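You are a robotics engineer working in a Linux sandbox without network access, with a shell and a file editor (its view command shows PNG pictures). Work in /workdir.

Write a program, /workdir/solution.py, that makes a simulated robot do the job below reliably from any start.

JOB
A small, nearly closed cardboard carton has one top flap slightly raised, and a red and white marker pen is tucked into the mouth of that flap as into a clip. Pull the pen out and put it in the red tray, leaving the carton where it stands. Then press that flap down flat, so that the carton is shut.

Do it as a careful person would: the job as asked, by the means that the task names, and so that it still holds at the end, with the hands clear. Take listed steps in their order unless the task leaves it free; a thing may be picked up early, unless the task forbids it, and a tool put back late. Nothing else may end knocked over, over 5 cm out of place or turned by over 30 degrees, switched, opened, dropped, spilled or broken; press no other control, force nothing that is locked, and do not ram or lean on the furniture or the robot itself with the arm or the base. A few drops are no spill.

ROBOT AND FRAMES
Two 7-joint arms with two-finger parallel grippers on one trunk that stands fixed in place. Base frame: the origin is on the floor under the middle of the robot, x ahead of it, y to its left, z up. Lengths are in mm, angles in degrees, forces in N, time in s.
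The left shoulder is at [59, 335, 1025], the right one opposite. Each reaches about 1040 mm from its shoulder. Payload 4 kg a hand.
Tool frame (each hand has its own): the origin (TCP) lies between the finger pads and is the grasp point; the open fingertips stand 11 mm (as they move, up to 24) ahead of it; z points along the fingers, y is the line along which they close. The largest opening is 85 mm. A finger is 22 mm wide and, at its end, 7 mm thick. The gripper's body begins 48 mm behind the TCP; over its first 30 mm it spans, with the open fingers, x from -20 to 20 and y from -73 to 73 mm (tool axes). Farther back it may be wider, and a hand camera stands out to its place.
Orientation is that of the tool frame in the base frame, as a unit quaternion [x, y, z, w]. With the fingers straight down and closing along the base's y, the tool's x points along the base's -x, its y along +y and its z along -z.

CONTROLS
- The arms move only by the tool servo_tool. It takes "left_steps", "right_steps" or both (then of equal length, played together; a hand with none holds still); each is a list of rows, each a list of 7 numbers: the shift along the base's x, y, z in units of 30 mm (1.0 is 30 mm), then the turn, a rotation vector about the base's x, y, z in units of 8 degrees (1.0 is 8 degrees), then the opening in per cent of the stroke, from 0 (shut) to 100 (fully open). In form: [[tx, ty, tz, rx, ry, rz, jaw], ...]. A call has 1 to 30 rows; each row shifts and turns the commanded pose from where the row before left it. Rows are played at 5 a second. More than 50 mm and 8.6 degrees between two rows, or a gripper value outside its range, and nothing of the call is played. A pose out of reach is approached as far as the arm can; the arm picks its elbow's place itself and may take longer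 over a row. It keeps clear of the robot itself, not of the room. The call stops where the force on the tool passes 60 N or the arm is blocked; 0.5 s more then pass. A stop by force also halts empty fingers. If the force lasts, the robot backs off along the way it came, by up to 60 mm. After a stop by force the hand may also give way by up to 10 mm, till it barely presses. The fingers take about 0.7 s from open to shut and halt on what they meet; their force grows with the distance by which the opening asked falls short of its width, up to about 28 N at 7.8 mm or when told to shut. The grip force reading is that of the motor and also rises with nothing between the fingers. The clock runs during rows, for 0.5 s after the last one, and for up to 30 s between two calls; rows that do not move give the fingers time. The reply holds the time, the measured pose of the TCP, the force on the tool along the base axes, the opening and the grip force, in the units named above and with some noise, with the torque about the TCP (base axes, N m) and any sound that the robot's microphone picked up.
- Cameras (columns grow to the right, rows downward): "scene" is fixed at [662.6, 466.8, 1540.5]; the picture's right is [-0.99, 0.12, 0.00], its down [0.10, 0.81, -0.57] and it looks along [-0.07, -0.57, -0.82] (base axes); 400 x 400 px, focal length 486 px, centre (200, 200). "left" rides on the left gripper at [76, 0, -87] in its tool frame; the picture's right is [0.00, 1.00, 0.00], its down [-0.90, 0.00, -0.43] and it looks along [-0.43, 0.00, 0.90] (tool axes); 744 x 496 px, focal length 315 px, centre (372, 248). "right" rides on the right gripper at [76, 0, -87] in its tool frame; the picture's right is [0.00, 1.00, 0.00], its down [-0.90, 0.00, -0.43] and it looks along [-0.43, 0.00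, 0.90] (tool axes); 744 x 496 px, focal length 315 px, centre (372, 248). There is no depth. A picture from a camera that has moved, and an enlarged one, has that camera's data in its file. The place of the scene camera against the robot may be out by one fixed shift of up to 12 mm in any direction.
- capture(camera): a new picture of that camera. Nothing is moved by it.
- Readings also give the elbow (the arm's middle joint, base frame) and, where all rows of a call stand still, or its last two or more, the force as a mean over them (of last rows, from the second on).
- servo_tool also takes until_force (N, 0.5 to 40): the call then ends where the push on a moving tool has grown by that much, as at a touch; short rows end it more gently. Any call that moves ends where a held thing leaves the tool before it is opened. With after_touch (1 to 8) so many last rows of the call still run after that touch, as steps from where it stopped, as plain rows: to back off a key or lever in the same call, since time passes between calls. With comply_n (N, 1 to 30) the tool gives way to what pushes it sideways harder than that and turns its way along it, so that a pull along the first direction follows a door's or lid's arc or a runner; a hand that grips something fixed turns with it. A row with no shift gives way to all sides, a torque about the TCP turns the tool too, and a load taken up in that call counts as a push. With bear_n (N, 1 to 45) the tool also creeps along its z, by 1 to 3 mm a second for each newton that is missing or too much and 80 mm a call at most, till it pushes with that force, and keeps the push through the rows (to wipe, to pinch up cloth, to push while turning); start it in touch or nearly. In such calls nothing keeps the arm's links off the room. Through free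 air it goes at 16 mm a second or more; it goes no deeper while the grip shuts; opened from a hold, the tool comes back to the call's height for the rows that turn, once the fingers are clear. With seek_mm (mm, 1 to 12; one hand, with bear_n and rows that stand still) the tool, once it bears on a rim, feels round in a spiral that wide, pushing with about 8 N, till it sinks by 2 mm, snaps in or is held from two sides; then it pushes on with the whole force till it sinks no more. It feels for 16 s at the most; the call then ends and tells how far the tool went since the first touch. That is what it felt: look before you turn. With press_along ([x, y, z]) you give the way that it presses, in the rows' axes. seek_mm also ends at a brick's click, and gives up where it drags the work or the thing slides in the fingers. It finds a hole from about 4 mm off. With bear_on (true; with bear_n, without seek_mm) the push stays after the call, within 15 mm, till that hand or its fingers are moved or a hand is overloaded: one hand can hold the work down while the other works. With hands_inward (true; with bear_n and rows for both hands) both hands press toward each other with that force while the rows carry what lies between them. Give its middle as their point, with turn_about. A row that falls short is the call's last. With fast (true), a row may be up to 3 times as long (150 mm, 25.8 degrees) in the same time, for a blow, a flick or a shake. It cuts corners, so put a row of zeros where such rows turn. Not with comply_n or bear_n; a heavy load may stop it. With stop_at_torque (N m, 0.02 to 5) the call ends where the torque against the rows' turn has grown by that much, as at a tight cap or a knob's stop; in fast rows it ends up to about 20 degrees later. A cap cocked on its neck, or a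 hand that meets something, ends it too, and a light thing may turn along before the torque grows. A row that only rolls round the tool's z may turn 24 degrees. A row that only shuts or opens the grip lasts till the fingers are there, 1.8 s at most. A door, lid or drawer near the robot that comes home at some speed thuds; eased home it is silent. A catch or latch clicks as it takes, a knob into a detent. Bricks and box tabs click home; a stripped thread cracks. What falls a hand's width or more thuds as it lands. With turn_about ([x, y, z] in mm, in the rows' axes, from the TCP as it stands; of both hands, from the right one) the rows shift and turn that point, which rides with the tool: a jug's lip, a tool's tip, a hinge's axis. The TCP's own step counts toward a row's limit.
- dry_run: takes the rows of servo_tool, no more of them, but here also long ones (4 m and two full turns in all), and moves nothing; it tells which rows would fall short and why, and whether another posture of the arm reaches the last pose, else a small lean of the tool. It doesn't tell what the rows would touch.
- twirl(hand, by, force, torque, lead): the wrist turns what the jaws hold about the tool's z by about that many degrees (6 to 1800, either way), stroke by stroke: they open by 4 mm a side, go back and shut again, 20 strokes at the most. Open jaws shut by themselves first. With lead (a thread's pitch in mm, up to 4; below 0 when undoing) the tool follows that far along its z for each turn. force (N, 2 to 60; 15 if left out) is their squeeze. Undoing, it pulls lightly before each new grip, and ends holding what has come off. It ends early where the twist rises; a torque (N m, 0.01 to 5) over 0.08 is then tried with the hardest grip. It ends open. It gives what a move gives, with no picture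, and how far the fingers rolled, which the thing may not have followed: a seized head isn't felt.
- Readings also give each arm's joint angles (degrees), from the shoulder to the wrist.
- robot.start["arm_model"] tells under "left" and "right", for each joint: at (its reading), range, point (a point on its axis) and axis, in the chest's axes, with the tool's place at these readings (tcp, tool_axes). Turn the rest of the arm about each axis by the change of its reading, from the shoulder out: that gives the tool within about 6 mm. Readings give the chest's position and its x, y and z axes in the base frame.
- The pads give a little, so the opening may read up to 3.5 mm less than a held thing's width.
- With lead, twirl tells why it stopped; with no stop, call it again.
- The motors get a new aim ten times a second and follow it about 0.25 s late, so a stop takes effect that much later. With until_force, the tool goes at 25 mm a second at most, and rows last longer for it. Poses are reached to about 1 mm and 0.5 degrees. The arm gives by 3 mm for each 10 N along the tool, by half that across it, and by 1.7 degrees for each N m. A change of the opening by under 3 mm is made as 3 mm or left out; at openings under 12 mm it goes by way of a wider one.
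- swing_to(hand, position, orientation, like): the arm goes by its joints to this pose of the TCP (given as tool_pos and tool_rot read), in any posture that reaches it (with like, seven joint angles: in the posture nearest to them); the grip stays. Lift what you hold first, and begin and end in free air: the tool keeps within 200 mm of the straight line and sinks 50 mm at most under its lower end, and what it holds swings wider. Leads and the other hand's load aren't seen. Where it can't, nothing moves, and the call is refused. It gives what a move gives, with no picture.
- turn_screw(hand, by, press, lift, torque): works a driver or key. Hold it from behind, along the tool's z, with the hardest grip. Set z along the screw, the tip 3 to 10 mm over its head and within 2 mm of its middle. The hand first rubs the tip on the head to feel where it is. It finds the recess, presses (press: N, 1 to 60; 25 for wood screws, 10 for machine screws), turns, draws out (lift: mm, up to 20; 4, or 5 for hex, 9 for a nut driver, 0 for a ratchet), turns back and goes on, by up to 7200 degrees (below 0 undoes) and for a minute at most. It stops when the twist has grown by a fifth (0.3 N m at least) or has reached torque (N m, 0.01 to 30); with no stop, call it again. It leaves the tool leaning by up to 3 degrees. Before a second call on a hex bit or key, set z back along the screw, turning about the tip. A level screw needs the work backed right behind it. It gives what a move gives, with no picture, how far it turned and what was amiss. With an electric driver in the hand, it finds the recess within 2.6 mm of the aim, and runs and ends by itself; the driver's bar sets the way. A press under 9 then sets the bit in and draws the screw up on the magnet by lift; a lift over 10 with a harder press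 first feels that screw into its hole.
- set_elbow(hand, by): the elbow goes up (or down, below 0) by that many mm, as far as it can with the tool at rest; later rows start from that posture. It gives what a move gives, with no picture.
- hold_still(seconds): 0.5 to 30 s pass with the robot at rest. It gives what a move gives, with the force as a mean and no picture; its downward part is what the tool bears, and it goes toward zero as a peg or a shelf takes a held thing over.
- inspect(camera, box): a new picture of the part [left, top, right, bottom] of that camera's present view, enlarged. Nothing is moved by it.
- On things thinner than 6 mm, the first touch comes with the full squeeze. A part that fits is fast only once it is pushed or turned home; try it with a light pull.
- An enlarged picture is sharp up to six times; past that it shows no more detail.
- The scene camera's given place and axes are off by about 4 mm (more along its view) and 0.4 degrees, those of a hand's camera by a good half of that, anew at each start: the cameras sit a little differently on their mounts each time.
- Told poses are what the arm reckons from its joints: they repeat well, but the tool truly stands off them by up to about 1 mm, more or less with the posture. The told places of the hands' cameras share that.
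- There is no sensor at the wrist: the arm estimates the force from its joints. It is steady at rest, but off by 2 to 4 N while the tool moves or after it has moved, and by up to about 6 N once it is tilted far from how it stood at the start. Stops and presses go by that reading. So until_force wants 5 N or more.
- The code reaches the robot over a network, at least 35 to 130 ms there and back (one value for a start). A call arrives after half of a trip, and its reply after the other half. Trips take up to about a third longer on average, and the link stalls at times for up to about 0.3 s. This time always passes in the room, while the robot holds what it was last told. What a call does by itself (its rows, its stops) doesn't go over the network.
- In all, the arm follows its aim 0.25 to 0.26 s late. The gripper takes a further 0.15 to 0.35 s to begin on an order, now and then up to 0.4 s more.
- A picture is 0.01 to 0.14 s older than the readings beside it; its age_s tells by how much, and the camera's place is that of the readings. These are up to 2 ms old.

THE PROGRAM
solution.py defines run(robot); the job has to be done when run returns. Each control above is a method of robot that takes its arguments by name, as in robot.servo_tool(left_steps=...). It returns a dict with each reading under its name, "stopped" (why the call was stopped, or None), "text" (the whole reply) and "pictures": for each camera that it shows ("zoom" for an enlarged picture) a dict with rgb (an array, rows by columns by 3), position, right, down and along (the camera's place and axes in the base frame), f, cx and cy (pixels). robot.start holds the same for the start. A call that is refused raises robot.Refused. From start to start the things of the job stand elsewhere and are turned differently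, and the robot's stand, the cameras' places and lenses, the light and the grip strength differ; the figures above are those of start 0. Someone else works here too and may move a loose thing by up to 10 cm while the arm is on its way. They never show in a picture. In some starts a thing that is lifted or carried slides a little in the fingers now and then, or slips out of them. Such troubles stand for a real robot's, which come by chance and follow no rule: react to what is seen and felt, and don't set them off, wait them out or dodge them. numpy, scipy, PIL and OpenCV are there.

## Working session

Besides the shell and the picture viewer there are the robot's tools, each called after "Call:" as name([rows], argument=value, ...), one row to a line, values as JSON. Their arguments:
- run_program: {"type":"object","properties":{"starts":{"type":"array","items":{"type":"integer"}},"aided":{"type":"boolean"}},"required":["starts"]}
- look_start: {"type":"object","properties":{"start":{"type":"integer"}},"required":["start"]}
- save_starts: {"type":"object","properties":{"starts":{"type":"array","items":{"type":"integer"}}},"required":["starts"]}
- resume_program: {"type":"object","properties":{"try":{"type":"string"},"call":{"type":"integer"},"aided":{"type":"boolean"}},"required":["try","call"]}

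Start 0 reads:
time: 0.0
left_tool_pos: [432.2, 157.7, 1076.1]
left_tool_rot: [0.0, 1.0, 0.0, 0.0]
left_ft_force: [0.0, 0.0, 0.0]
left_moment: [0.0, 0.0, 0.0]
left_grip_width: 85.1
left_finger_force: 0.1
left_joint angles: [-15.8, 23.4, -60.6, 83.8, 20.4, 84.6, 135.4]
left_elbow: [213.9, 381.8, 1413.0]
right_tool_pos: [466.3, -279.3, 1041.8]
right_tool_rot: [0.002, 1.0, 0.001, 0.0]
right_ft_force: [0.0, 0.0, 0.0]
right_moment: [0.0, 0.0, 0.0]
right_grip_width: 85.1
right_finger_force: 0.1
right_joint angles: [-39.2, 32.3, -75.8, 88.8, 31.4, 83.4, 141.8]
right_elbow: [224.1, -477.0, 1384.1]
chest position: [-0.1, 0.1, 1024.7]
chest axes: [[1.0, -0.0002, 0.0], [0.0002, 1.0, 0.0], [0.0, 0.0, 1.0]]
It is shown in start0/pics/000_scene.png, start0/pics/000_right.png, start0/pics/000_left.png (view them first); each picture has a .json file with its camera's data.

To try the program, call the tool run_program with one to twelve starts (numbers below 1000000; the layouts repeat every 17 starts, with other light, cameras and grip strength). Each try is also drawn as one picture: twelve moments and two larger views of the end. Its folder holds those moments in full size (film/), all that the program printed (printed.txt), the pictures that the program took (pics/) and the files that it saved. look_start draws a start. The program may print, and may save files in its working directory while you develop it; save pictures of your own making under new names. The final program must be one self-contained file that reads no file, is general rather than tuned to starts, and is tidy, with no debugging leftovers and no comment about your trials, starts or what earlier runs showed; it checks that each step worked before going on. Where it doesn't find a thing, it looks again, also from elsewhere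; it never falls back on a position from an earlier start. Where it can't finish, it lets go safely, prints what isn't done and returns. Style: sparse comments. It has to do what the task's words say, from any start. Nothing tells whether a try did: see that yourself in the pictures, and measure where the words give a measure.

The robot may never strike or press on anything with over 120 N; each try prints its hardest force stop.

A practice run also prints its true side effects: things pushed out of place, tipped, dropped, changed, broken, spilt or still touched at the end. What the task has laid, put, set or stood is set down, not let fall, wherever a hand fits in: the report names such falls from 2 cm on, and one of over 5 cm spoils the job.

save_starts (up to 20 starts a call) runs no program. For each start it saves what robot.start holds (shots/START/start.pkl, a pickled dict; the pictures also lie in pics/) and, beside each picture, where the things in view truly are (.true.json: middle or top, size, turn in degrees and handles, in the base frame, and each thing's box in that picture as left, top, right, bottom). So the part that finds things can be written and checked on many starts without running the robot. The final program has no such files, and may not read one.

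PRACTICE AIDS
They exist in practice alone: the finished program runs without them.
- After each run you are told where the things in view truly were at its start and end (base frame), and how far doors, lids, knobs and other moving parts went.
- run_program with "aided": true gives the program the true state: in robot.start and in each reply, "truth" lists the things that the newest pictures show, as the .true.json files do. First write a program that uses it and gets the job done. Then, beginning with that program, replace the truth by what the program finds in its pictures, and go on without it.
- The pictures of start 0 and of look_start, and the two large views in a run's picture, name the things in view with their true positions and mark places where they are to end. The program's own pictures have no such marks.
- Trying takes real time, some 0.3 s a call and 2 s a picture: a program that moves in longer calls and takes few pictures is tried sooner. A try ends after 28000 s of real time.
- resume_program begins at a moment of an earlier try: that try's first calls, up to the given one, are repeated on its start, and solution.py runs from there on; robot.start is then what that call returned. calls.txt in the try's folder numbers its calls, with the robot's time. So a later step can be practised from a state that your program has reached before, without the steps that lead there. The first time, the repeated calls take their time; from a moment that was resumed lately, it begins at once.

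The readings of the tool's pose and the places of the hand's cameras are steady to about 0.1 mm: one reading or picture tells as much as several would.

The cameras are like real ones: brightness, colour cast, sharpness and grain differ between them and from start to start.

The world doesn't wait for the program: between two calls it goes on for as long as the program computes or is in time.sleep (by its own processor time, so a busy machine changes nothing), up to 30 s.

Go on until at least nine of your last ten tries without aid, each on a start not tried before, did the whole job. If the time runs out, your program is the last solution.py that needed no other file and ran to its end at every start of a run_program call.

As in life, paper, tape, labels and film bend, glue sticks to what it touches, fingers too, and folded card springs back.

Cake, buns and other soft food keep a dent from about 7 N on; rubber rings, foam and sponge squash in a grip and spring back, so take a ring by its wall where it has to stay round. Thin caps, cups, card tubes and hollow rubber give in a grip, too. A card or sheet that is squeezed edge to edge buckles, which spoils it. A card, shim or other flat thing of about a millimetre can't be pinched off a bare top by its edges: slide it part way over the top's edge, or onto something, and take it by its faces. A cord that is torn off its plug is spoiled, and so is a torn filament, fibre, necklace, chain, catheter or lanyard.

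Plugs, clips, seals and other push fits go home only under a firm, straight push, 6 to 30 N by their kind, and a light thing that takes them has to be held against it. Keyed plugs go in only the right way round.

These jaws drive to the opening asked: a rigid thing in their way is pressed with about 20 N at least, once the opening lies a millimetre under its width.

```bash
cd /workdir; ls -laR . | head -50; cat start0/pics/*.json; nproc; python3 -c "import cv2, scipy, numpy; print(cv2.__version__, scipy.__version__, numpy.__version__)"
```

```text
.:
total 16
drwxr-xr-x  4 agent agent 4096 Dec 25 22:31 .
drwxr-xr-x 22 root  root  4096 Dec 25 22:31 ..
drwxr-xr-x  2 agent agent 4096 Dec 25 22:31 pics
drwxr-xr-x  3 agent agent 4096 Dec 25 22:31 start0

./pics:
total 8
drwxr-xr-x 2 agent agent 4096 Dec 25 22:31 .
drwxr-xr-x 4 agent agent 4096 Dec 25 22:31 ..

./start0:
total 12
drwxr-xr-x 3 agent agent 4096 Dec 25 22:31 .
drwxr-xr-x 4 agent agent 4096 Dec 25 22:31 ..
drwxr-xr-x 2 agent agent 4096 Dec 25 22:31 pics

./start0/pics:
total 1176
drwxr-xr-x 2 agent agent   4096 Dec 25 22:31 .
drwxr-xr-x 3 agent agent   4096 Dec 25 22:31 ..
-rw-r--r-- 1 agent agent    191 Jan  1  1970 000_left.json
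-rw-r--r-- 1 agent agent 438380 Jan  1  1970 000_left.png
-rw-r--r-- 1 agent agent    194 Jan  1  1970 000_right.json
-rw-r--r-- 1 agent agent 483949 Jan  1  1970 000_right.png
-rw-r--r-- 1 agent agent    193 Jan  1  1970 000_scene.json
-rw-r--r-- 1 agent agent 253144 Jan  1  1970 000_scene.png
{"position": [355.9, 157.5, 1162.5], "right": [0.0004, 1.0, 0.0], "down": [0.9022, -0.0003, 0.4312], "along": [0.4312, -0.0001, -0.9022], "f": 314.9, "cx": 372.0, "cy": 248.0, "age_s": 0.112}{"position": [390.1, -277.9, 1129.7], "right": [0.0023, 1.0, 0.0016], "down": [0.9024, -0.0028, 0.4309], "along": [0.4309, 0.0005, -0.9024], "f": 314.9, "cx": 372.0, "cy": 248.0, "age_s": 0.129}{"position": [662.6, 466.8, 1540.5], "right": [-0.993, 0.1184, 0.0], "down": [0.097, 0.8138, -0.5731], "along": [-0.0678, -0.569, -0.8195], "f": 485.9, "cx": 200.0, "cy": 200.0, "age_s": 0.107}2
4.12.0 1.16.1 2.3.5
```

View /workdir/start0/pics/000_scene.png

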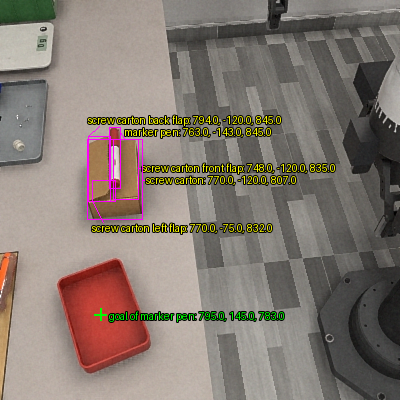

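View /workdir/start0/pics/000_right.png

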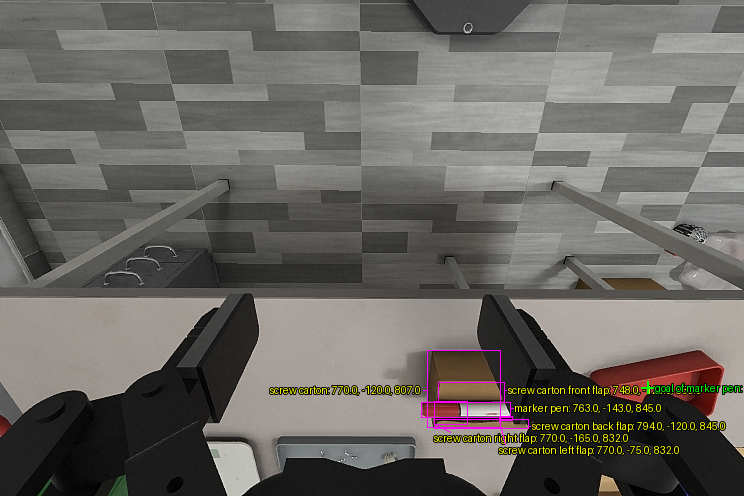

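View /workdir/start0/pics/000_left.png

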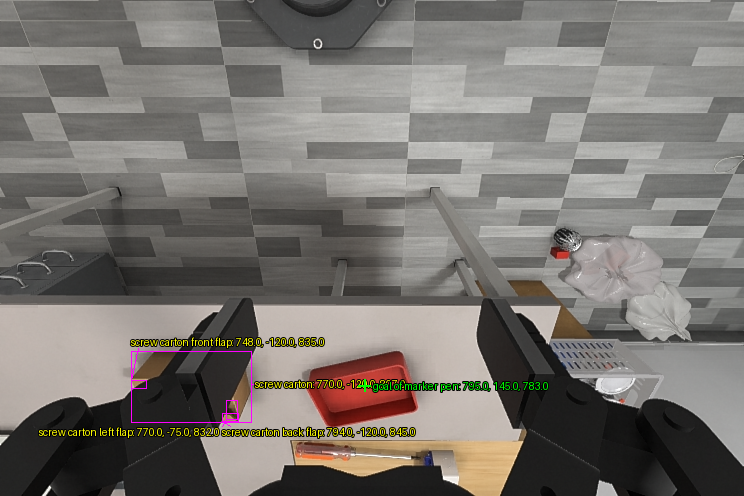

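Call:
save_starts(starts=[0,1,2,3,4,5,6,7,8,9,10,11,12,13,14,15,16])

```text
shots/0: start.pkl, pics/000_scene.true.json, pics/000_right.true.json, pics/000_left.true.json
shots/1: start.pkl, pics/000_scene.true.json, pics/000_right.true.json, pics/000_left.true.json
shots/2: start.pkl, pics/000_scene.true.json, pics/000_right.true.json, pics/000_left.true.json
shots/3: start.pkl, pics/000_scene.true.json, pics/000_right.true.json, pics/000_left.true.json
shots/4: start.pkl, pics/000_scene.true.json, pics/000_right.true.json, pics/000_left.true.json
shots/5: start.pkl, pics/000_scene.true.json, pics/000_right.true.json, pics/000_left.true.json
shots/6: start.pkl, pics/000_scene.true.json, pics/000_right.true.json, pics/000_left.true.json
shots/7: start.pkl, pics/000_scene.true.json, pics/000_right.true.json, pics/000_left.true.json
shots/8: start.pkl, pics/000_scene.true.json, pics/000_right.true.json, pics/000_left.true.json
shots/9: start.pkl, pics/000_scene.true.json, pics/000_right.true.json, pics/000_left.true.json
shots/10: start.pkl, pics/000_scene.true.json, pics/000_right.true.json, pics/000_left.true.json
shots/11: start.pkl, pics/000_scene.true.json, pics/000_right.true.json, pics/000_left.true.json
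shots/12: start.pkl, pics/000_scene.true.json, pics/000_right.true.json, pics/000_left.true.json
shots/13: start.pkl, pics/000_scene.true.json, pics/000_right.true.json, pics/000_left.true.json
shots/14: start.pkl, pics/000_scene.true.json, pics/000_right.true.json, pics/000_left.true.json
shots/15: start.pkl, pics/000_scene.true.json, pics/000_right.true.json, pics/000_left.true.json
shots/16: start.pkl, pics/000_scene.true.json, pics/000_right.true.json, pics/000_left.true.json
```

```bash
cd /workdir; ls shots/0 shots/0/pics; cat shots/0/pics/000_scene.true.json; python3 -c "
import pickle
d=pickle.load(open('shots/0/start.pkl','rb'))
for k,v in d.items():
    if k=='pictures':
        for c,p in v.items(): print(c,{a:(b.shape if a=='rgb' else b) for a,b in p.items()})
    else: print(k,v)
"
python3 -c "
from PIL import Image
W=Image.new('RGB',(400*5,400*4))
for i in range(17):
    W.paste(Image.open(f'shots/{i}/pics/000_scene.png'),(400*(i%5),400*(i//5)))
W.save('m.png')
"
```

```text
shots/0:
pics
start.pkl

shots/0/pics:
000_left.json
000_left.png
000_left.true.json
000_right.json
000_right.png
000_right.true.json
000_scene.json
000_scene.png
000_scene.true.json
{"time_s": 0.0, "things": [{"name": "marker pen", "centre": [763.0, -143.0, 845.0], "size": [135.0, 20.0, 18.0], "yaw": -90.0, "tilt": 0, "foot_top_z": [836.0, 854.0], "box": [109, 127, 120, 188]}, {"name": "red reject tray", "top": [795.0, 145.0, 783.0], "size": [148.0, 98.0], "yaw": 106.0}, {"name": "screw carton back flap", "centre": [794.0, -120.0, 845.0], "handles": [[781.0, -120.0, 851.0]], "moves": "turns", "axis": [0.0, 1.0, 0.0], "pivot": [815.0, -120.0, 835.0], "now": -65.0, "shut_open": [-90.0, 0.0], "box": [88, 136, 110, 201]}, {"name": "screw carton front flap", "centre": [748.0, -120.0, 835.0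], "handles": [[762.0, -120.0, 835.0]], "moves": "turns", "axis": [0.0, -1.0, 0.0], "pivot": [725.0, -120.0, 835.0], "now": -90.0, "shut_open": [-90.0, 5.0], "box": [113, 139, 138, 199]}, {"name": "screw carton right flap", "centre": [770.0, -165.0, 832.0], "handles": [[770.0, -151.0, 832.0]], "moves": "turns", "axis": [1.0, 0.0, 0.0], "pivot": [770.0, -188.0, 832.0], "now": -90.0, "shut_open": [-90.0, 13.0]}, {"name": "screw carton", "centre": [770.0, -120.0, 807.0], "size": [139.0, 92.0, 55.0], "yaw": -90.0, "tilt": 0, "foot_top_z": [780.0, 835.0], "box": [87, 139, 142, 219]}, {"name": "screw carton left flap", "centre": [770.0, -75.0, 832.0], "handles": [[770.0, -89.0, 832.0]], "moves": "turns", "axis": [-1.0, 0.0, 0.0], "pivot": [770.0, -52.0, 832.0], "now": -90.0, "shut_open": [-90.0, 0.0], "box": [92, 180, 115, 201]}]}stopped None
text time: 0.0
left_tool_pos: [432.2, 157.7, 1076.1]
left_tool_rot: [0.0, 1.0, 0.0, 0.0]
left_ft_force: [0.0, 0.0, 0.0]
left_moment: [0.0, 0.0, 0.0]
left_grip_width: 85.1
left_finger_force: 0.1
left_joint angles: [-15.8, 23.4, -60.6, 83.8, 20.4, 84.6, 135.4]
left_elbow: [213.9, 381.8, 1413.0]
right_tool_pos: [466.3, -279.3, 1041.8]
right_tool_rot: [0.002, 1.0, 0.001, 0.0]
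right_ft_force: [0.0, 0.0, 0.0]
right_moment: [0.0, 0.0, 0.0]
right_grip_width: 85.1
right_finger_force: 0.1
right_joint angles: [-39.2, 32.3, -75.8, 88.8, 31.4, 83.4, 141.8]
right_elbow: [224.1, -477.0, 1384.1]
chest position: [-0.1, 0.1, 1024.7]
chest axes: [[1.0, -0.0002, 0.0], [0.0002, 1.0, 0.0], [0.0, 0.0, 1.0]]
time 0.0
left_tool_pos [432.2, 157.7, 1076.1]
left_tool_rot [0.0, 1.0, 0.0, 0.0]
left_ft_force [0.0, 0.0, 0.0]
left_moment [0.0, 0.0, 0.0]
left_grip_width 85.1
left_finger_force 0.1
left_joint angles [-15.8, 23.4, -60.6, 83.8, 20.4, 84.6, 135.4]
left_elbow [213.9, 381.8, 1413.0]
right_tool_pos [466.3, -279.3, 1041.8]
right_tool_rot [0.002, 1.0, 0.001, 0.0]
right_ft_force [0.0, 0.0, 0.0]
right_moment [0.0, 0.0, 0.0]
right_grip_width 85.1
right_finger_force 0.1
right_joint angles [-39.2, 32.3, -75.8, 88.8, 31.4, 83.4, 141.8]
right_elbow [224.1, -477.0, 1384.1]
chest position [-0.1, 0.1, 1024.7]
chest axes [[1.0, -0.0002, 0.0], [0.0002, 1.0, 0.0], [0.0, 0.0, 1.0]]
scene {'position': array([ 662.6,  466.8, 1540.5]), 'right': array([-0.993 ,  0.1184,  0.    ]), 'down': array([ 0.097 ,  0.8138, -0.5731]), 'along': array([-0.0678, -0.569 , -0.8195]), 'f': 485.9, 'cx': 200.0, 'cy': 200.0, 'age_s': 0.107, 'rgb': (400, 400, 3)}
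right {'position': array([ 390.1, -277.9, 1129.7]), 'right': array([0.0023, 1.    , 0.0016]), 'down': array([ 0.9024, -0.0028,  0.4309]), 'along': array([ 4.309e-01,  5.000e-04, -9.024e-01]), 'f': 314.9, 'cx': 372.0, 'cy': 248.0, 'age_s': 0.129, 'rgb': (496, 744, 3)}
left {'position': array([ 355.9,  157.5, 1162.5]), 'right': array([4.e-04, 1.e+00, 0.e+00]), 'down': array([ 9.022e-01, -3.000e-04,  4.312e-01]), 'along': array([ 4.312e-01, -1.000e-04, -9.022e-01]), 'f': 314.9, 'cx': 372.0, 'cy': 248.0, 'age_s': 0.112, 'rgb': (496, 744, 3)}
arm_model {'left': {'at': [-15.78, 23.41, -60.58, 83.76, 20.35, 84.57, 135.36], 'range': [[-175.0, 175.0], [-126.0, 126.0], [-175.0, 175.0], [2.0, 145.0], [-175.0, 175.0], [-117.0, 117.0], [-175.0, 175.0]], 'point': [[60.0, 330.0, -128.4], [58.5, 335.2, 0.0], [137.2, 364.0, 193.1], [213.6, 382.4, 388.3], [357.2, 232.1, 370.9], [432.1, 157.9, 360.9], [432.0, 157.7, 193.5]], 'axis': [[0.0, 0.0, -1.0], [-0.2719, 0.9623, 0.0], [0.3823, 0.108, 0.9177], [0.6357, 0.69, -0.346], [0.7082, -0.6997, -0.0942], [0.7028, 0.7113, 0.0002], [0.0003, -0.0001, -1.0]], 'slides': [False, False, False, False, False, False, False], 'tcp': [432.0, 157.7, 51.4], 'tool_axes': [[-1.0, 0.0003, -0.0003], [0.0003, 1.0, -0.0001], [0.0003, -0.0001, -1.0]]}, 'right': {'at': [-39.23, 32.31, -75.8, 88.79, 31.37, 83.45, 141.81], 'range': [[-175.0, 175.0], [-126.0, 126.0], [-175.0, 175.0], [2.0, 145.0], [-175.0, 175.0], [-117.0, 117.0], [-175.0, 175.0]], 'point': [[60.0, -330.0, -128.4], [56.6, -334.2, 0.0], [139.7, -410.2, 177.8], [223.7, -476.8, 358.9], [383.7, -344.7, 338.6], [466.5, -279.6, 326.6], [466.4, -279.3, 159.2]], 'axis': [[0.0, 0.0, 1.0], [0.6325, 0.7746, 0.0], [-0.414, 0.338, -0.8452], [-0.4795, 0.7083, 0.5181], [-0.7823, -0.6125, 0.1133], [-0.6164, 0.7875, 0.0011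], [0.0, -0.0013, 1.0]], 'slides': [False, False, False, False, False, False, False], 'tcp': [466.4, -279.1, 17.1], 'tool_axes': [[-1.0, 0.0024, 0.0], [0.0024, 1.0, 0.0013], [0.0, 0.0013, -1.0]]}}
```

View /workdir/m.png

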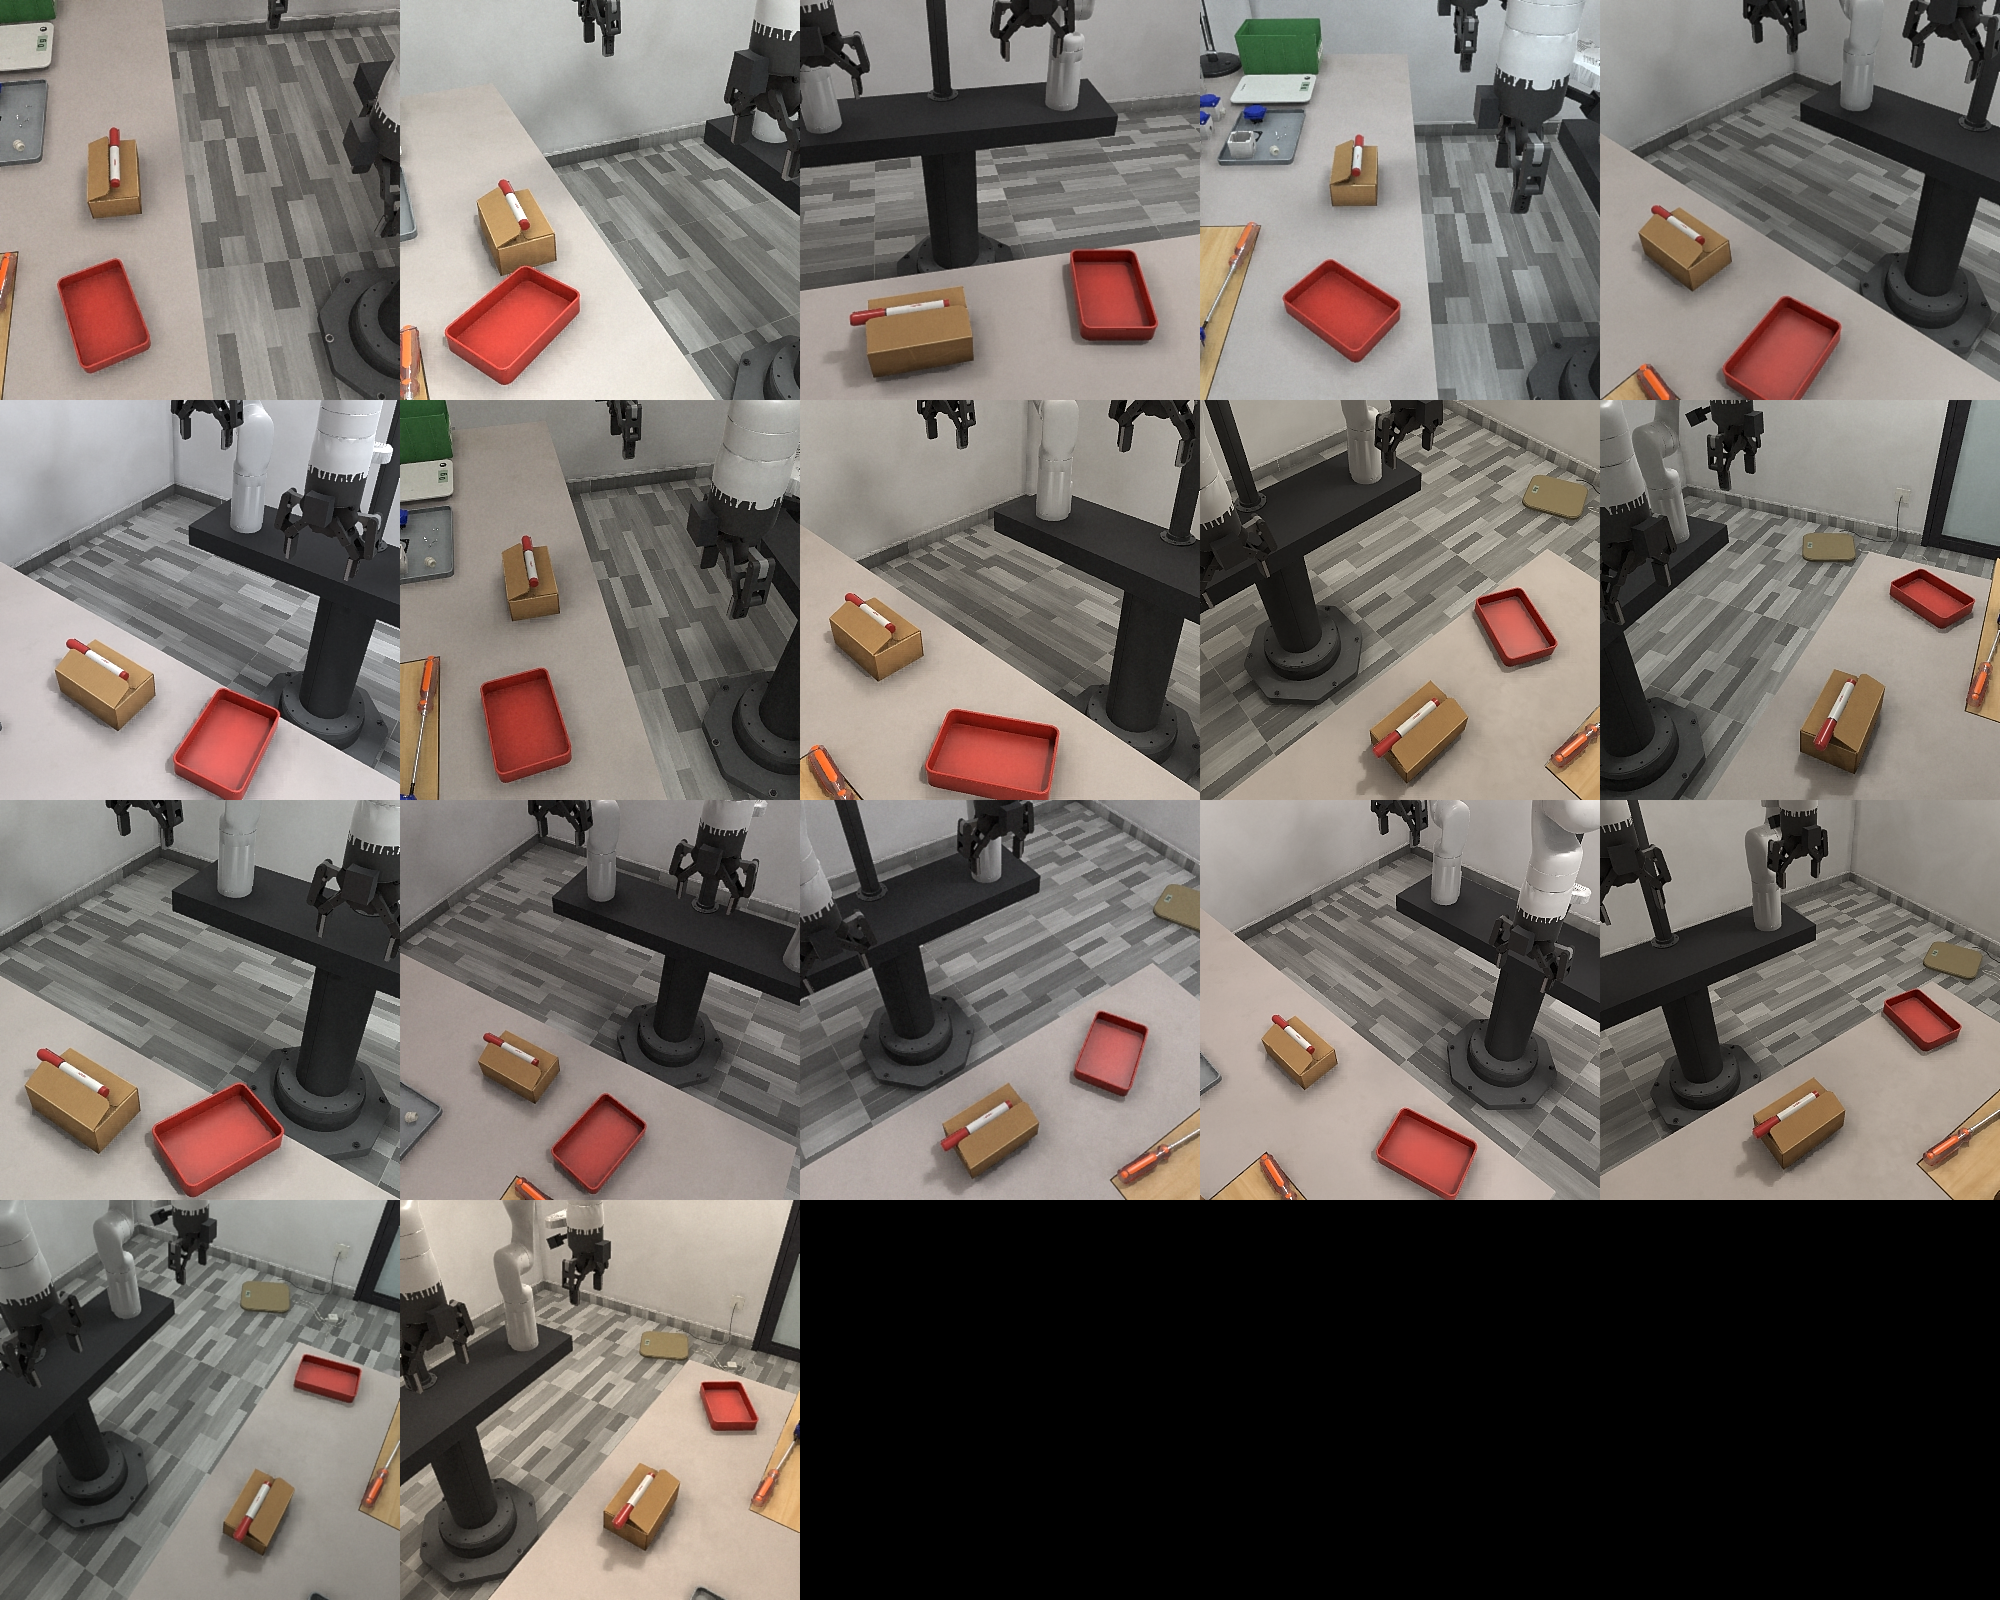

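```bash
cd /workdir; python3 -c "
import json,pickle
for i in range(17):
    T={}
    for c in ('scene','left','right'):
        for t in json.load(open(f'shots/{i}/pics/000_{c}.true.json'))['things']: T[t['name']]=t
    d=pickle.load(open(f'shots/{i}/start.pkl','rb'))
    p=T['marker pen'];c=T['screw carton'];r=T['red reject tray'];b=T['screw carton back flap']
    print(i,'pen',p['centre'],p['size'],p['yaw'],p['tilt'],'| box',c['centre'],c['size'],c['yaw'],'| tray',r['top'],r['size'],r['yaw'],'| flap',b['now'],b['pivot'],b['handles'])
    print('    ',d['left_tool_pos'],d['right_tool_pos'],d['chest position'],d['pictures']['scene']['position'],d['pictures']['scene']['f'],d['pictures']['right']['f'],[k for k in T if 'carton' not in k])
"
```

```text
0 pen [763.0, -143.0, 845.0] [135.0, 20.0, 18.0] -90.0 0 | box [770.0, -120.0, 807.0] [139.0, 92.0, 55.0] -90.0 | tray [795.0, 145.0, 783.0] [148.0, 98.0] 106.0 | flap -65.0 [815.0, -120.0, 835.0] [[781.0, -120.0, 851.0]]
     [432.2, 157.7, 1076.1] [466.3, -279.3, 1041.8] [-0.1, 0.1, 1024.7] [ 662.6  466.8 1540.5] 485.9 314.9 ['marker pen', 'red reject tray']Traceback (most recent call last):
  File "<string>", line 9, in <module>
    print(i,'pen',p['centre'],p['size'],p['yaw'],p['tilt'],'| box',c['centre'],c['size'],c['yaw'],'| tray',r['top'],r['size'],r['yaw'],'| flap',b['now'],b['pivot'],b['handles'])
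                                                                                                           ~^^^^^^^
KeyError: 'top'
```

```bash
cd /workdir; python3 -c "
import json,pickle
for i in range(17):
    T={}
    for c in ('scene','left','right'):
        for t in json.load(open(f'shots/{i}/pics/000_{c}.true.json'))['things']: T[t['name']]=t
    d=pickle.load(open(f'shots/{i}/start.pkl','rb'))
    p=T['marker pen'];c=T['screw carton'];r=T['red reject tray'];b=T['screw carton back flap']
    print(i,'pen',p['centre'],p['size'],p['yaw'],p['tilt'],'| box',c['centre'],c['size'],c['yaw'],'| flap',b['now'],b['pivot'],b['handles'])
    print('    ',r)
    print('    ',d['left_tool_pos'],d['right_tool_pos'],d['chest position'],d['pictures']['scene']['position'],d['pictures']['scene']['f'],d['pictures']['right']['f'],[k for k in T if 'carton' not in k])
"
```

```text
0 pen [763.0, -143.0, 845.0] [135.0, 20.0, 18.0] -90.0 0 | box [770.0, -120.0, 807.0] [139.0, 92.0, 55.0] -90.0 | flap -65.0 [815.0, -120.0, 835.0] [[781.0, -120.0, 851.0]]
     {'name': 'red reject tray', 'top': [795.0, 145.0, 783.0], 'size': [148.0, 98.0], 'yaw': 106.0}
     [432.2, 157.7, 1076.1] [466.3, -279.3, 1041.8] [-0.1, 0.1, 1024.7] [ 662.6  466.8 1540.5] 485.9 314.9 ['marker pen', 'red reject tray']
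1 pen [763.0, -143.0, 845.0] [135.0, 20.0, 18.0] -90.0 0 | box [770.0, -120.0, 807.0] [139.0, 92.0, 55.0] -90.0 | flap -65.0 [815.0, -120.0, 835.0] [[781.0, -120.0, 851.0]]
     {'name': 'red reject tray', 'centre': [821.0, 59.0, 795.0], 'size': [160.0, 110.0, 30.0], 'yaw': -148.0, 'tilt': 0, 'foot_top_z': [780.0, 810.0], 'box': [612, 334, 721, 424]}
     [523.8, 144.4, 1033.9] [522.2, -347.0, 1021.4] [0.0, 0.1, 1024.8] [ 902.   537.5 1317.1] 506.3 314.9 ['marker pen', 'red reject tray']
2 pen [813.0, -143.0, 845.0] [135.0, 20.0, 18.0] -90.0 0 | box [820.0, -120.0, 807.0] [139.0, 92.0, 55.0] -90.0 | flap -65.0 [865.0, -120.0, 835.0] [[831.0, -120.0, 851.0]]
     {'name': 'red reject tray', 'centre': [796.0, 179.0, 795.0], 'size': [160.0, 110.0, 30.0], 'yaw': 169.0, 'tilt': 0, 'foot_top_z': [780.0, 810.0], 'box': [608, 334, 734, 408]}
     [441.0, 129.7, 1052.0] [494.2, -225.8, 1030.0] [-0.0, -0.1, 1024.9] [1255.8 -105.5 1384.7] 477.2 314.9 ['marker pen', 'red reject tray']
3 pen [713.0, -143.0, 845.0] [135.0, 20.0, 18.0] -90.0 0 | box [720.0, -120.0, 807.0] [139.0, 92.0, 55.0] -90.0 | flap -65.0 [765.0, -120.0, 835.0] [[731.0, -120.0, 851.0]]
     {'name': 'red reject tray', 'centre': [725.0, 213.0, 795.0], 'size': [160.0, 110.0, 30.0], 'yaw': -39.0, 'tilt': 0, 'foot_top_z': [780.0, 810.0], 'box': [613, 282, 744, 402]}
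     [497.5, 218.8, 1044.0] [500.8, -211.3, 1026.9] [-0.0, -0.1, 1025.0] [ 641.3  661.3 1383.4] 459.4 314.9 ['marker pen', 'red reject tray']
4 pen [813.0, -193.0, 845.0] [135.0, 20.0, 18.0] -90.0 0 | box [820.0, -170.0, 807.0] [139.0, 92.0, 55.0] -90.0 | flap -65.0 [865.0, -170.0, 835.0] [[831.0, -170.0, 851.0]]
     {'name': 'red reject tray', 'top': [856.0, 104.0, 783.0], 'size': [148.0, 98.0], 'yaw': 8.0}
     [450.9, 88.0, 1098.3] [480.5, -255.2, 1065.5] [0.0, 0.1, 1024.9] [1138.5  371.8 1399.3] 458.8 314.9 ['marker pen', 'red reject tray']
5 pen [763.0, -193.0, 845.0] [135.0, 20.0, 18.0] -90.0 0 | box [770.0, -170.0, 807.0] [139.0, 92.0, 55.0] -90.0 | flap -65.0 [815.0, -170.0, 835.0] [[781.0, -170.0, 851.0]]
     {'name': 'red reject tray', 'centre': [733.0, 56.0, 795.0], 'size': [160.0, 110.0, 30.0], 'yaw': 8.0, 'tilt': 0, 'foot_top_z': [780.0, 810.0], 'box': [509, 321, 592, 409]}
     [538.1, 74.1, 1029.8] [392.4, -240.4, 1105.1] [-0.0, 0.1, 1024.8] [1098.5  258.1 1403.3] 457.6 314.9 ['marker pen', 'red reject tray']
6 pen [713.0, -93.0, 845.0] [135.0, 20.0, 18.0] -90.0 0 | box [720.0, -70.0, 807.0] [139.0, 92.0, 55.0] -90.0 | flap -65.0 [765.0, -70.0, 835.0] [[731.0, -70.0, 851.0]]
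     {'name': 'red reject tray', 'centre': [766.0, 223.0, 795.0], 'size': [160.0, 110.0, 30.0], 'yaw': -84.0, 'tilt': 0, 'foot_top_z': [780.0, 810.0], 'box': [593, 322, 744, 405]}
     [491.8, 231.0, 1040.0] [513.6, -177.6, 1025.9] [-0.0, -0.0, 1024.8] [ 732.8  608.  1458.1] 474.1 314.9 ['marker pen', 'red reject tray']
7 pen [763.0, -143.0, 845.0] [135.0, 20.0, 18.0] -90.0 0 | box [770.0, -120.0, 807.0] [139.0, 92.0, 55.0] -90.0 | flap -65.0 [815.0, -120.0, 835.0] [[781.0, -120.0, 851.0]]
     {'name': 'red reject tray', 'top': [790.0, 195.0, 783.0], 'size': [148.0, 98.0], 'yaw': 123.0}
     [432.4, 154.6, 1117.1] [472.8, -267.4, 1055.6] [-0.1, -0.0, 1024.9] [1099.2  514.5 1348.8] 501.5 314.9 ['marker pen', 'red reject tray']
8 pen [763.0, -143.0, 845.0] [135.0, 20.0, 18.0] -90.0 0 | box [770.0, -120.0, 807.0] [139.0, 92.0, 55.0] -90.0 | flap -65.0 [815.0, -120.0, 835.0] [[781.0, -120.0, 851.0]]
     {'name': 'red reject tray', 'centre': [733.0, 184.0, 795.0], 'size': [160.0, 110.0, 30.0], 'yaw': -24.0, 'tilt': 0, 'foot_top_z': [780.0, 810.0], 'box': [606, 295, 744, 405]}
     [430.2, 162.5, 1060.8] [487.9, -240.0, 1035.2] [0.0, 0.1, 1024.9] [ 968.3 -339.5 1523. ] 430.8 314.9 ['marker pen', 'red reject tray']
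9 pen [763.0, -143.0, 845.0] [135.0, 20.0, 18.0] -90.0 0 | box [770.0, -120.0, 807.0] [139.0, 92.0, 55.0] -90.0 | flap -65.0 [815.0, -120.0, 835.0] [[781.0, -120.0, 851.0]]
     {'name': 'red reject tray', 'top': [828.0, 285.0, 783.0], 'size': [148.0, 98.0], 'yaw': 151.0}
     [439.8, 134.4, 1067.0] [498.4, -217.1, 1035.5] [0.0, 0.0, 1024.7] [ 897.4 -544.9 1395.1] 433.8 314.9 ['marker pen', 'red reject tray']Traceback (most recent call last):
  File "<string>", line 8, in <module>
    p=T['marker pen'];c=T['screw carton'];r=T['red reject tray'];b=T['screw carton back flap']
                        ~^^^^^^^^^^^^^^^^
KeyError: 'screw carton'
```

```bash
cd /workdir; python3 -c "
import json,pickle
for i in range(10,17):
    T={}
    for c in ('scene','left','right'):
        for t in json.load(open(f'shots/{i}/pics/000_{c}.true.json'))['things']: T[t['name']]=t
    d=pickle.load(open(f'shots/{i}/start.pkl','rb'))
    p=T['marker pen'];c=T.get('screw carton',{});r=T['red reject tray'];b=T['screw carton back flap']
    print(i,'pen',p['centre'],p['size'],p['yaw'],p['tilt'],'| box',c.get('centre'),c.get('yaw'),'| flap',b['now'],b['pivot'],b['handles'])
    print('    ',r)
    print('    ',d['left_tool_pos'],d['right_tool_pos'],d['chest position'],d['pictures']['scene']['position'],d['pictures']['scene']['f'],d['pictures']['right']['f'],[k for k in T if 'carton' not in k])
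"
```

```text
10 pen [813.0, -143.0, 845.0] [135.0, 20.0, 18.0] -90.0 0 | box None None | flap -65.0 [865.0, -120.0, 835.0] [[831.0, -120.0, 851.0]]
     {'name': 'red reject tray', 'centre': [752.0, 76.0, 795.0], 'size': [160.0, 110.0, 30.0], 'yaw': 157.0, 'tilt': 0, 'foot_top_z': [780.0, 810.0], 'box': [559, 306, 678, 396]}
     [524.6, 140.8, 1031.8] [473.6, -266.4, 1055.9] [0.2, 0.0, 1025.0] [1104.2  286.8 1427.3] 509.6 314.9 ['marker pen', 'red reject tray']
11 pen [763.0, -143.0, 845.0] [135.0, 20.0, 18.0] -90.0 0 | box None None | flap -65.0 [815.0, -120.0, 835.0] [[781.0, -120.0, 851.0]]
     {'name': 'red reject tray', 'top': [820.0, 106.0, 783.0], 'size': [148.0, 98.0], 'yaw': 169.0}
     [445.8, 110.2, 1114.9] [391.5, -241.1, 1118.0] [-0.0, 0.1, 1024.9] [1086.4  248.  1565.2] 406.0 314.9 ['marker pen', 'red reject tray']
12 pen [763.0, -143.0, 845.0] [135.0, 20.0, 18.0] -90.0 0 | box [770.0, -120.0, 807.0] -90.0 | flap -65.0 [815.0, -120.0, 835.0] [[781.0, -120.0, 851.0]]
     {'name': 'red reject tray', 'centre': [768.0, 173.0, 795.0], 'size': [160.0, 110.0, 30.0], 'yaw': 121.0, 'tilt': 0, 'foot_top_z': [780.0, 810.0], 'box': [585, 318, 735, 406]}
     [445.6, 113.8, 1083.7] [493.5, -227.4, 1030.1] [0.0, -0.0, 1024.7] [1016.5 -270.9 1537.8] 426.6 314.9 ['marker pen', 'red reject tray']
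13 pen [813.0, -143.0, 845.0] [135.0, 20.0, 18.0] -90.0 0 | box None None | flap -65.0 [865.0, -120.0, 835.0] [[831.0, -120.0, 851.0]]
     {'name': 'red reject tray', 'centre': [794.0, 229.0, 795.0], 'size': [160.0, 110.0, 30.0], 'yaw': 105.0, 'tilt': 0, 'foot_top_z': [780.0, 810.0], 'box': [561, 340, 664, 403]}
     [506.4, 198.1, 1031.8] [413.5, -201.8, 1129.0] [-0.1, 0.0, 1024.7] [1054.2  417.5 1556.3] 415.4 314.9 ['marker pen', 'red reject tray']
14 pen [763.0, -93.0, 845.0] [135.0, 20.0, 18.0] -90.0 0 | box None None | flap -65.0 [815.0, -70.0, 835.0] [[781.0, -70.0, 851.0]]
     {'name': 'red reject tray', 'centre': [720.0, 333.0, 795.0], 'size': [160.0, 110.0, 30.0], 'yaw': -9.0, 'tilt': 0, 'foot_top_z': [780.0, 810.0], 'box': [610, 291, 732, 382]}
     [416.1, 196.3, 1077.4] [427.8, -168.7, 1123.1] [-0.1, 0.1, 1024.9] [1082.1 -315.7 1457. ] 389.9 314.9 ['marker pen', 'red reject tray']
15 pen [763.0, -143.0, 845.0] [135.0, 20.0, 18.0] -90.0 0 | box None None | flap -65.0 [815.0, -120.0, 835.0] [[781.0, -120.0, 851.0]]
     {'name': 'red reject tray', 'top': [761.0, 324.0, 783.0], 'size': [148.0, 98.0], 'yaw': -171.0}
     [417.0, 195.4, 1082.9] [410.3, -207.9, 1127.4] [0.0, 0.0, 1024.8] [ 845.2 -450.6 1566.2] 387.6 314.9 ['marker pen', 'red reject tray']
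16 pen [713.0, -93.0, 845.0] [135.0, 20.0, 18.0] -90.0 0 | box None None | flap -65.0 [765.0, -70.0, 835.0] [[731.0, -70.0, 851.0]]
     {'name': 'red reject tray', 'top': [756.0, 326.0, 783.0], 'size': [148.0, 98.0], 'yaw': 124.0}
     [418.5, 190.3, 1071.2] [408.8, -210.4, 1093.9] [-0.2, -0.1, 1024.6] [ 900.7 -506.6 1467.2] 400.3 314.9 ['marker pen', 'red reject tray']
```

```bash
cd /workdir; cat > lib.py <<'EOF'
import numpy as np, pickle
from scipy.spatial.transform import Rotation as Rot
DOWN = Rot.from_quat([0,1,0,0])
def yawed(a): return Rot.from_euler('z',a,degrees=True)*DOWN
class Bot:
    def __init__(s, robot):
        s.r=robot; s.last=robot.start
        s.jaw={h:min(100,robot.start[h+'_grip_width']/0.85) for h in ('left','right')}
        s.n=0
    def pos(s,h): return np.array(s.last[h+'_tool_pos'],float)
    def rot(s,h): return Rot.from_quat(s.last[h+'_tool_rot'])
    def rows(s,h,p,R=None,jaw=None,step=40,n=None):
        p0=s.pos(h); R0=s.rot(h)
        if R is None: R=R0
        if jaw is not None: s.jaw[h]=jaw
        d=np.array(p,float)-p0; w=(R*R0.inv()).as_rotvec(degrees=True)
        if n is None: n=int(max(1,np.ceil(np.linalg.norm(d)/step),np.ceil(np.linalg.norm(w)/8)))
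        return [list(d/n/30)+list(w/n/8)+[s.jaw[h]] for _ in range(n)]
    def go(s,h,p,R=None,jaw=None,step=40,**kw):
        rows=s.rows(h,p,R,jaw,step)
        while rows:
            s.last=s.r.servo_tool(**{h+'_steps':rows[:30]},**kw); rows=rows[30:]
            s.show(h)
            if s.last['stopped']: break
        return s.last
    def show(s,h):
        L=s.last
        print(L['time'],h,L[h+'_tool_pos'],L[h+'_tool_rot'],'F',L[h+'_ft_force'],'w',L[h+'_grip_width'],L[h+'_finger_force'],L['stopped'],list(L.get('pictures',{})),[l for l in L['text'].split('\n') if 'sound' in l or 'hear' in l])
EOF
cat lib.py > solution.py; cat >> solution.py <<'EOF'
def run(robot):
    b=Bot(robot)
    b.go('right',[770,-150,980],DOWN); print(b.last['text']); print(b.last.keys())
    r=robot.capture(camera='right'); print(r['text'], r.keys())
    b.go('right',[770,-170,900],DOWN)
    robot.capture(camera='right')
    b.go('right',[763,-203,900],yawed(90))
    robot.capture(camera='right')
    R=Rot.from_euler('x',45,degrees=True)*yawed(90)
    b.go('right',[763,-260,880],R)
    robot.capture(camera='right')
    robot.inspect(camera='scene',box=[70,110,170,230])
EOF
```

```text
(no output)
```

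Call:
run_program(starts=[0], aided=true)

```text
start 0: the program ran to its end; ended at 8 s after 9 calls; force stops 0; side effects: none; picture: runs/002_start0/film.png
truly, at the start (base frame, mm): marker pen middle [763.0, -143.0, 845.0], turned -90.0 degrees; red reject tray top [795.0, 145.0, 783.0], turned 106.0 degrees; screw carton back flap middle [794.0, -120.0, 845.0], turned to -65.0 degrees (shut -90.0, open 0.0); screw carton front flap middle [748.0, -120.0, 835.0], turned to -90.0 degrees (shut -90.0, open 5.0); screw carton right flap middle [770.0, -165.0, 832.0], turned to -90.0 degrees (shut -90.0, open 13.0); screw carton middle [770.0, -120.0, 807.0], turned -90.0 degrees; screw carton left flap middle [770.0, -75.0, 832.0], turned to -90.0 degrees (shut -90.0, open 0.0)
truly, at the end (base frame, mm): marker pen middle [763.0, -143.0, 845.0], turned -90.0 degrees; red reject tray top [795.0, 145.0, 783.0], turned 106.0 degrees; screw carton back flap middle [794.0, -120.0, 845.0], turned to -65.0 degrees (shut -90.0, open 0.0); screw carton right flap middle [770.0, -165.0, 832.0], turned to -90.0 degrees (shut -90.0, open 13.0); screw carton front flap middle [748.0, -120.0, 835.0], turned to -90.0 degrees (shut -90.0, open 5.0); screw carton middle [770.0, -120.0, 807.0], turned -90.0 degrees; screw carton left flap middle [770.0, -75.0, 832.0], turned to -90.0 degrees (shut -90.0, open 0.0); cable gland middle [966.0, -242.0, 792.0], turned 125.0 degrees; screw middle [960.0, -320.0, 785.0], turned -87.0 degrees; screw middle [970.0, -308.0, 785.0], turned 158.0 degrees; screw middle [980.0, -330.0, 785.0], turned -2.0 degrees; screw middle [958.0, -363.0, 785.0], turned 88.0 degrees; grey parts tray middle [1005.0, -320.0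, 787.0], turned -90.0 degrees; socket box middle [1040.0, -250.0, 804.0], turned -87.0 degrees; gasket middle [1042.0, -320.0, 784.0], turned -96.0 degrees; socket lid middle [1039.0, -392.0, 818.0], turned to -0.0 degrees (shut 0.0, open 115.0)
truly, parts that move: screw carton back flap turns from -90 (shut) to 0 (open) degrees: -65 at the start, -65 to -65 on the way, -65 at the end; screw carton front flap turns from -90 (shut) to 5 (open) degrees: -90 at the start, -90 to -90 on the way, -90 at the end; screw carton right flap turns from -90 (shut) to 13 (open) degrees: -90 at the start, -90 to -90 on the way, -90 at the end; screw carton left flap turns from -90 (shut) to 0 (open) degrees: -90 at the start, -90 to -90 on the way, -90 at the end; socket lid turns from 0 (shut) to 115 (open) degrees: -0 at the start, -0 to -0 on the way, -0 at the end; gasket carton front flap turns from -90 (shut) to 8 (open) degrees: 8 at the start, 8 to 8 on the way, 8 at the end
2.7 right [723.7, -168.5, 988.1] [0.001, 1.0, 0.001, 0.001] F [-0.1, 1.7, -0.7] w 85.1 0.1 None [] []
time: 2.7
left_tool_pos: [432.2, 157.7, 1076.1]
left_tool_rot: [0.0, 1.0, 0.0, 0.0]
left_ft_force: [0.2, 0.4, 0.3]
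left_moment: [0.02, 0.04, 0.0]
left_grip_width: 85.1
left_finger_force: 0.2
left_joint angles: [-15.7, 23.4, -60.6, 83.7, 20.4, 84.6, 135.4]
left_elbow: [213.9, 381.8, 1413.0]
right_tool_pos: [723.7, -168.5, 988.1]
right_tool_rot: [0.001, 1.0, 0.001, 0.001]
right_ft_force: [-0.1, 1.7, -0.7]
right_moment: [-0.21, 0.01, -0.04]
right_grip_width: 85.1
right_finger_force: 0.1
right_joint angles: [13.6, 68.7, -51.0, 1.1, 50.7, 110.5, 165.4]
right_elbow: [440.9, -246.1, 1182.0]
right hand out of reach, approached as far as the arm can: row 8 (row 8: joint 4 at its end (1 is at the shoulder); short by 13.0 mm and 0.0 degrees)
right joints allow a turn about the tool's z of: [340.0, -10.0]
chest position: [-0.1, 0.1, 1024.7]
chest axes: [[1.0, 0.0, 0.0], [0.0, 1.0, 0.0], [0.0, 0.0, 1.0]]
dict_keys(['stopped', 'text', 'time', 'left_tool_pos', 'left_tool_rot', 'left_ft_force', 'left_moment', 'left_grip_width', 'left_finger_force', 'left_joint angles', 'left_elbow', 'right_tool_pos', 'right_tool_rot', 'right_ft_force', 'right_moment', 'right_grip_width', 'right_finger_force', 'right_joint angles', 'right_elbow', 'right hand out of reach, approached as far as the arm can', "right joints allow a turn about the tool's z of", 'chest position', 'chest axes', 'truth', 'pictures'])
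taken dict_keys(['stopped', 'text', 'taken', 'truth', 'pictures'])
3.8 right [736.7, -169.6, 958.0] [0.001, 1.0, 0.001, 0.003] F [0.5, 0.8, -0.9] w 85.1 0.1 None [] []
5.5 right [740.3, -174.3, 951.5] [-0.102, 0.995, 0.001, 0.004] F [-0.3, 1.4, -0.9] w 85.1 0.0 None [] []
7.6 right [745.5, -194.3, 934.6] [-0.244, 0.965, 0.068, 0.071] F [-0.5, 1.9, -0.1] w 85.1 0.0 None [] []
```

```bash
cd /workdir; ls runs/002_start0 runs/002_start0/pics; cat runs/002_start0/calls.txt
```

```text
runs/002_start0:
calls.txt
film
film.png
pics
printed.txt
solution.py

runs/002_start0/pics:
000_left.json
000_left.png
000_right.json
000_right.png
000_scene.json
000_scene.png
002_right.json
002_right.png
004_right.json
004_right.png
007_right.json
007_right.png
009_right.json
009_right.png
010_zoom.json
010_zoom.png
1 2.7 s servo_tool
2 2.8 s capture
3 3.8 s servo_tool
4 3.8 s capture
5 5.5 s servo_tool
6 5.5 s capture
7 7.6 s servo_tool
8 7.7 s capture
9 7.7 s inspect
```

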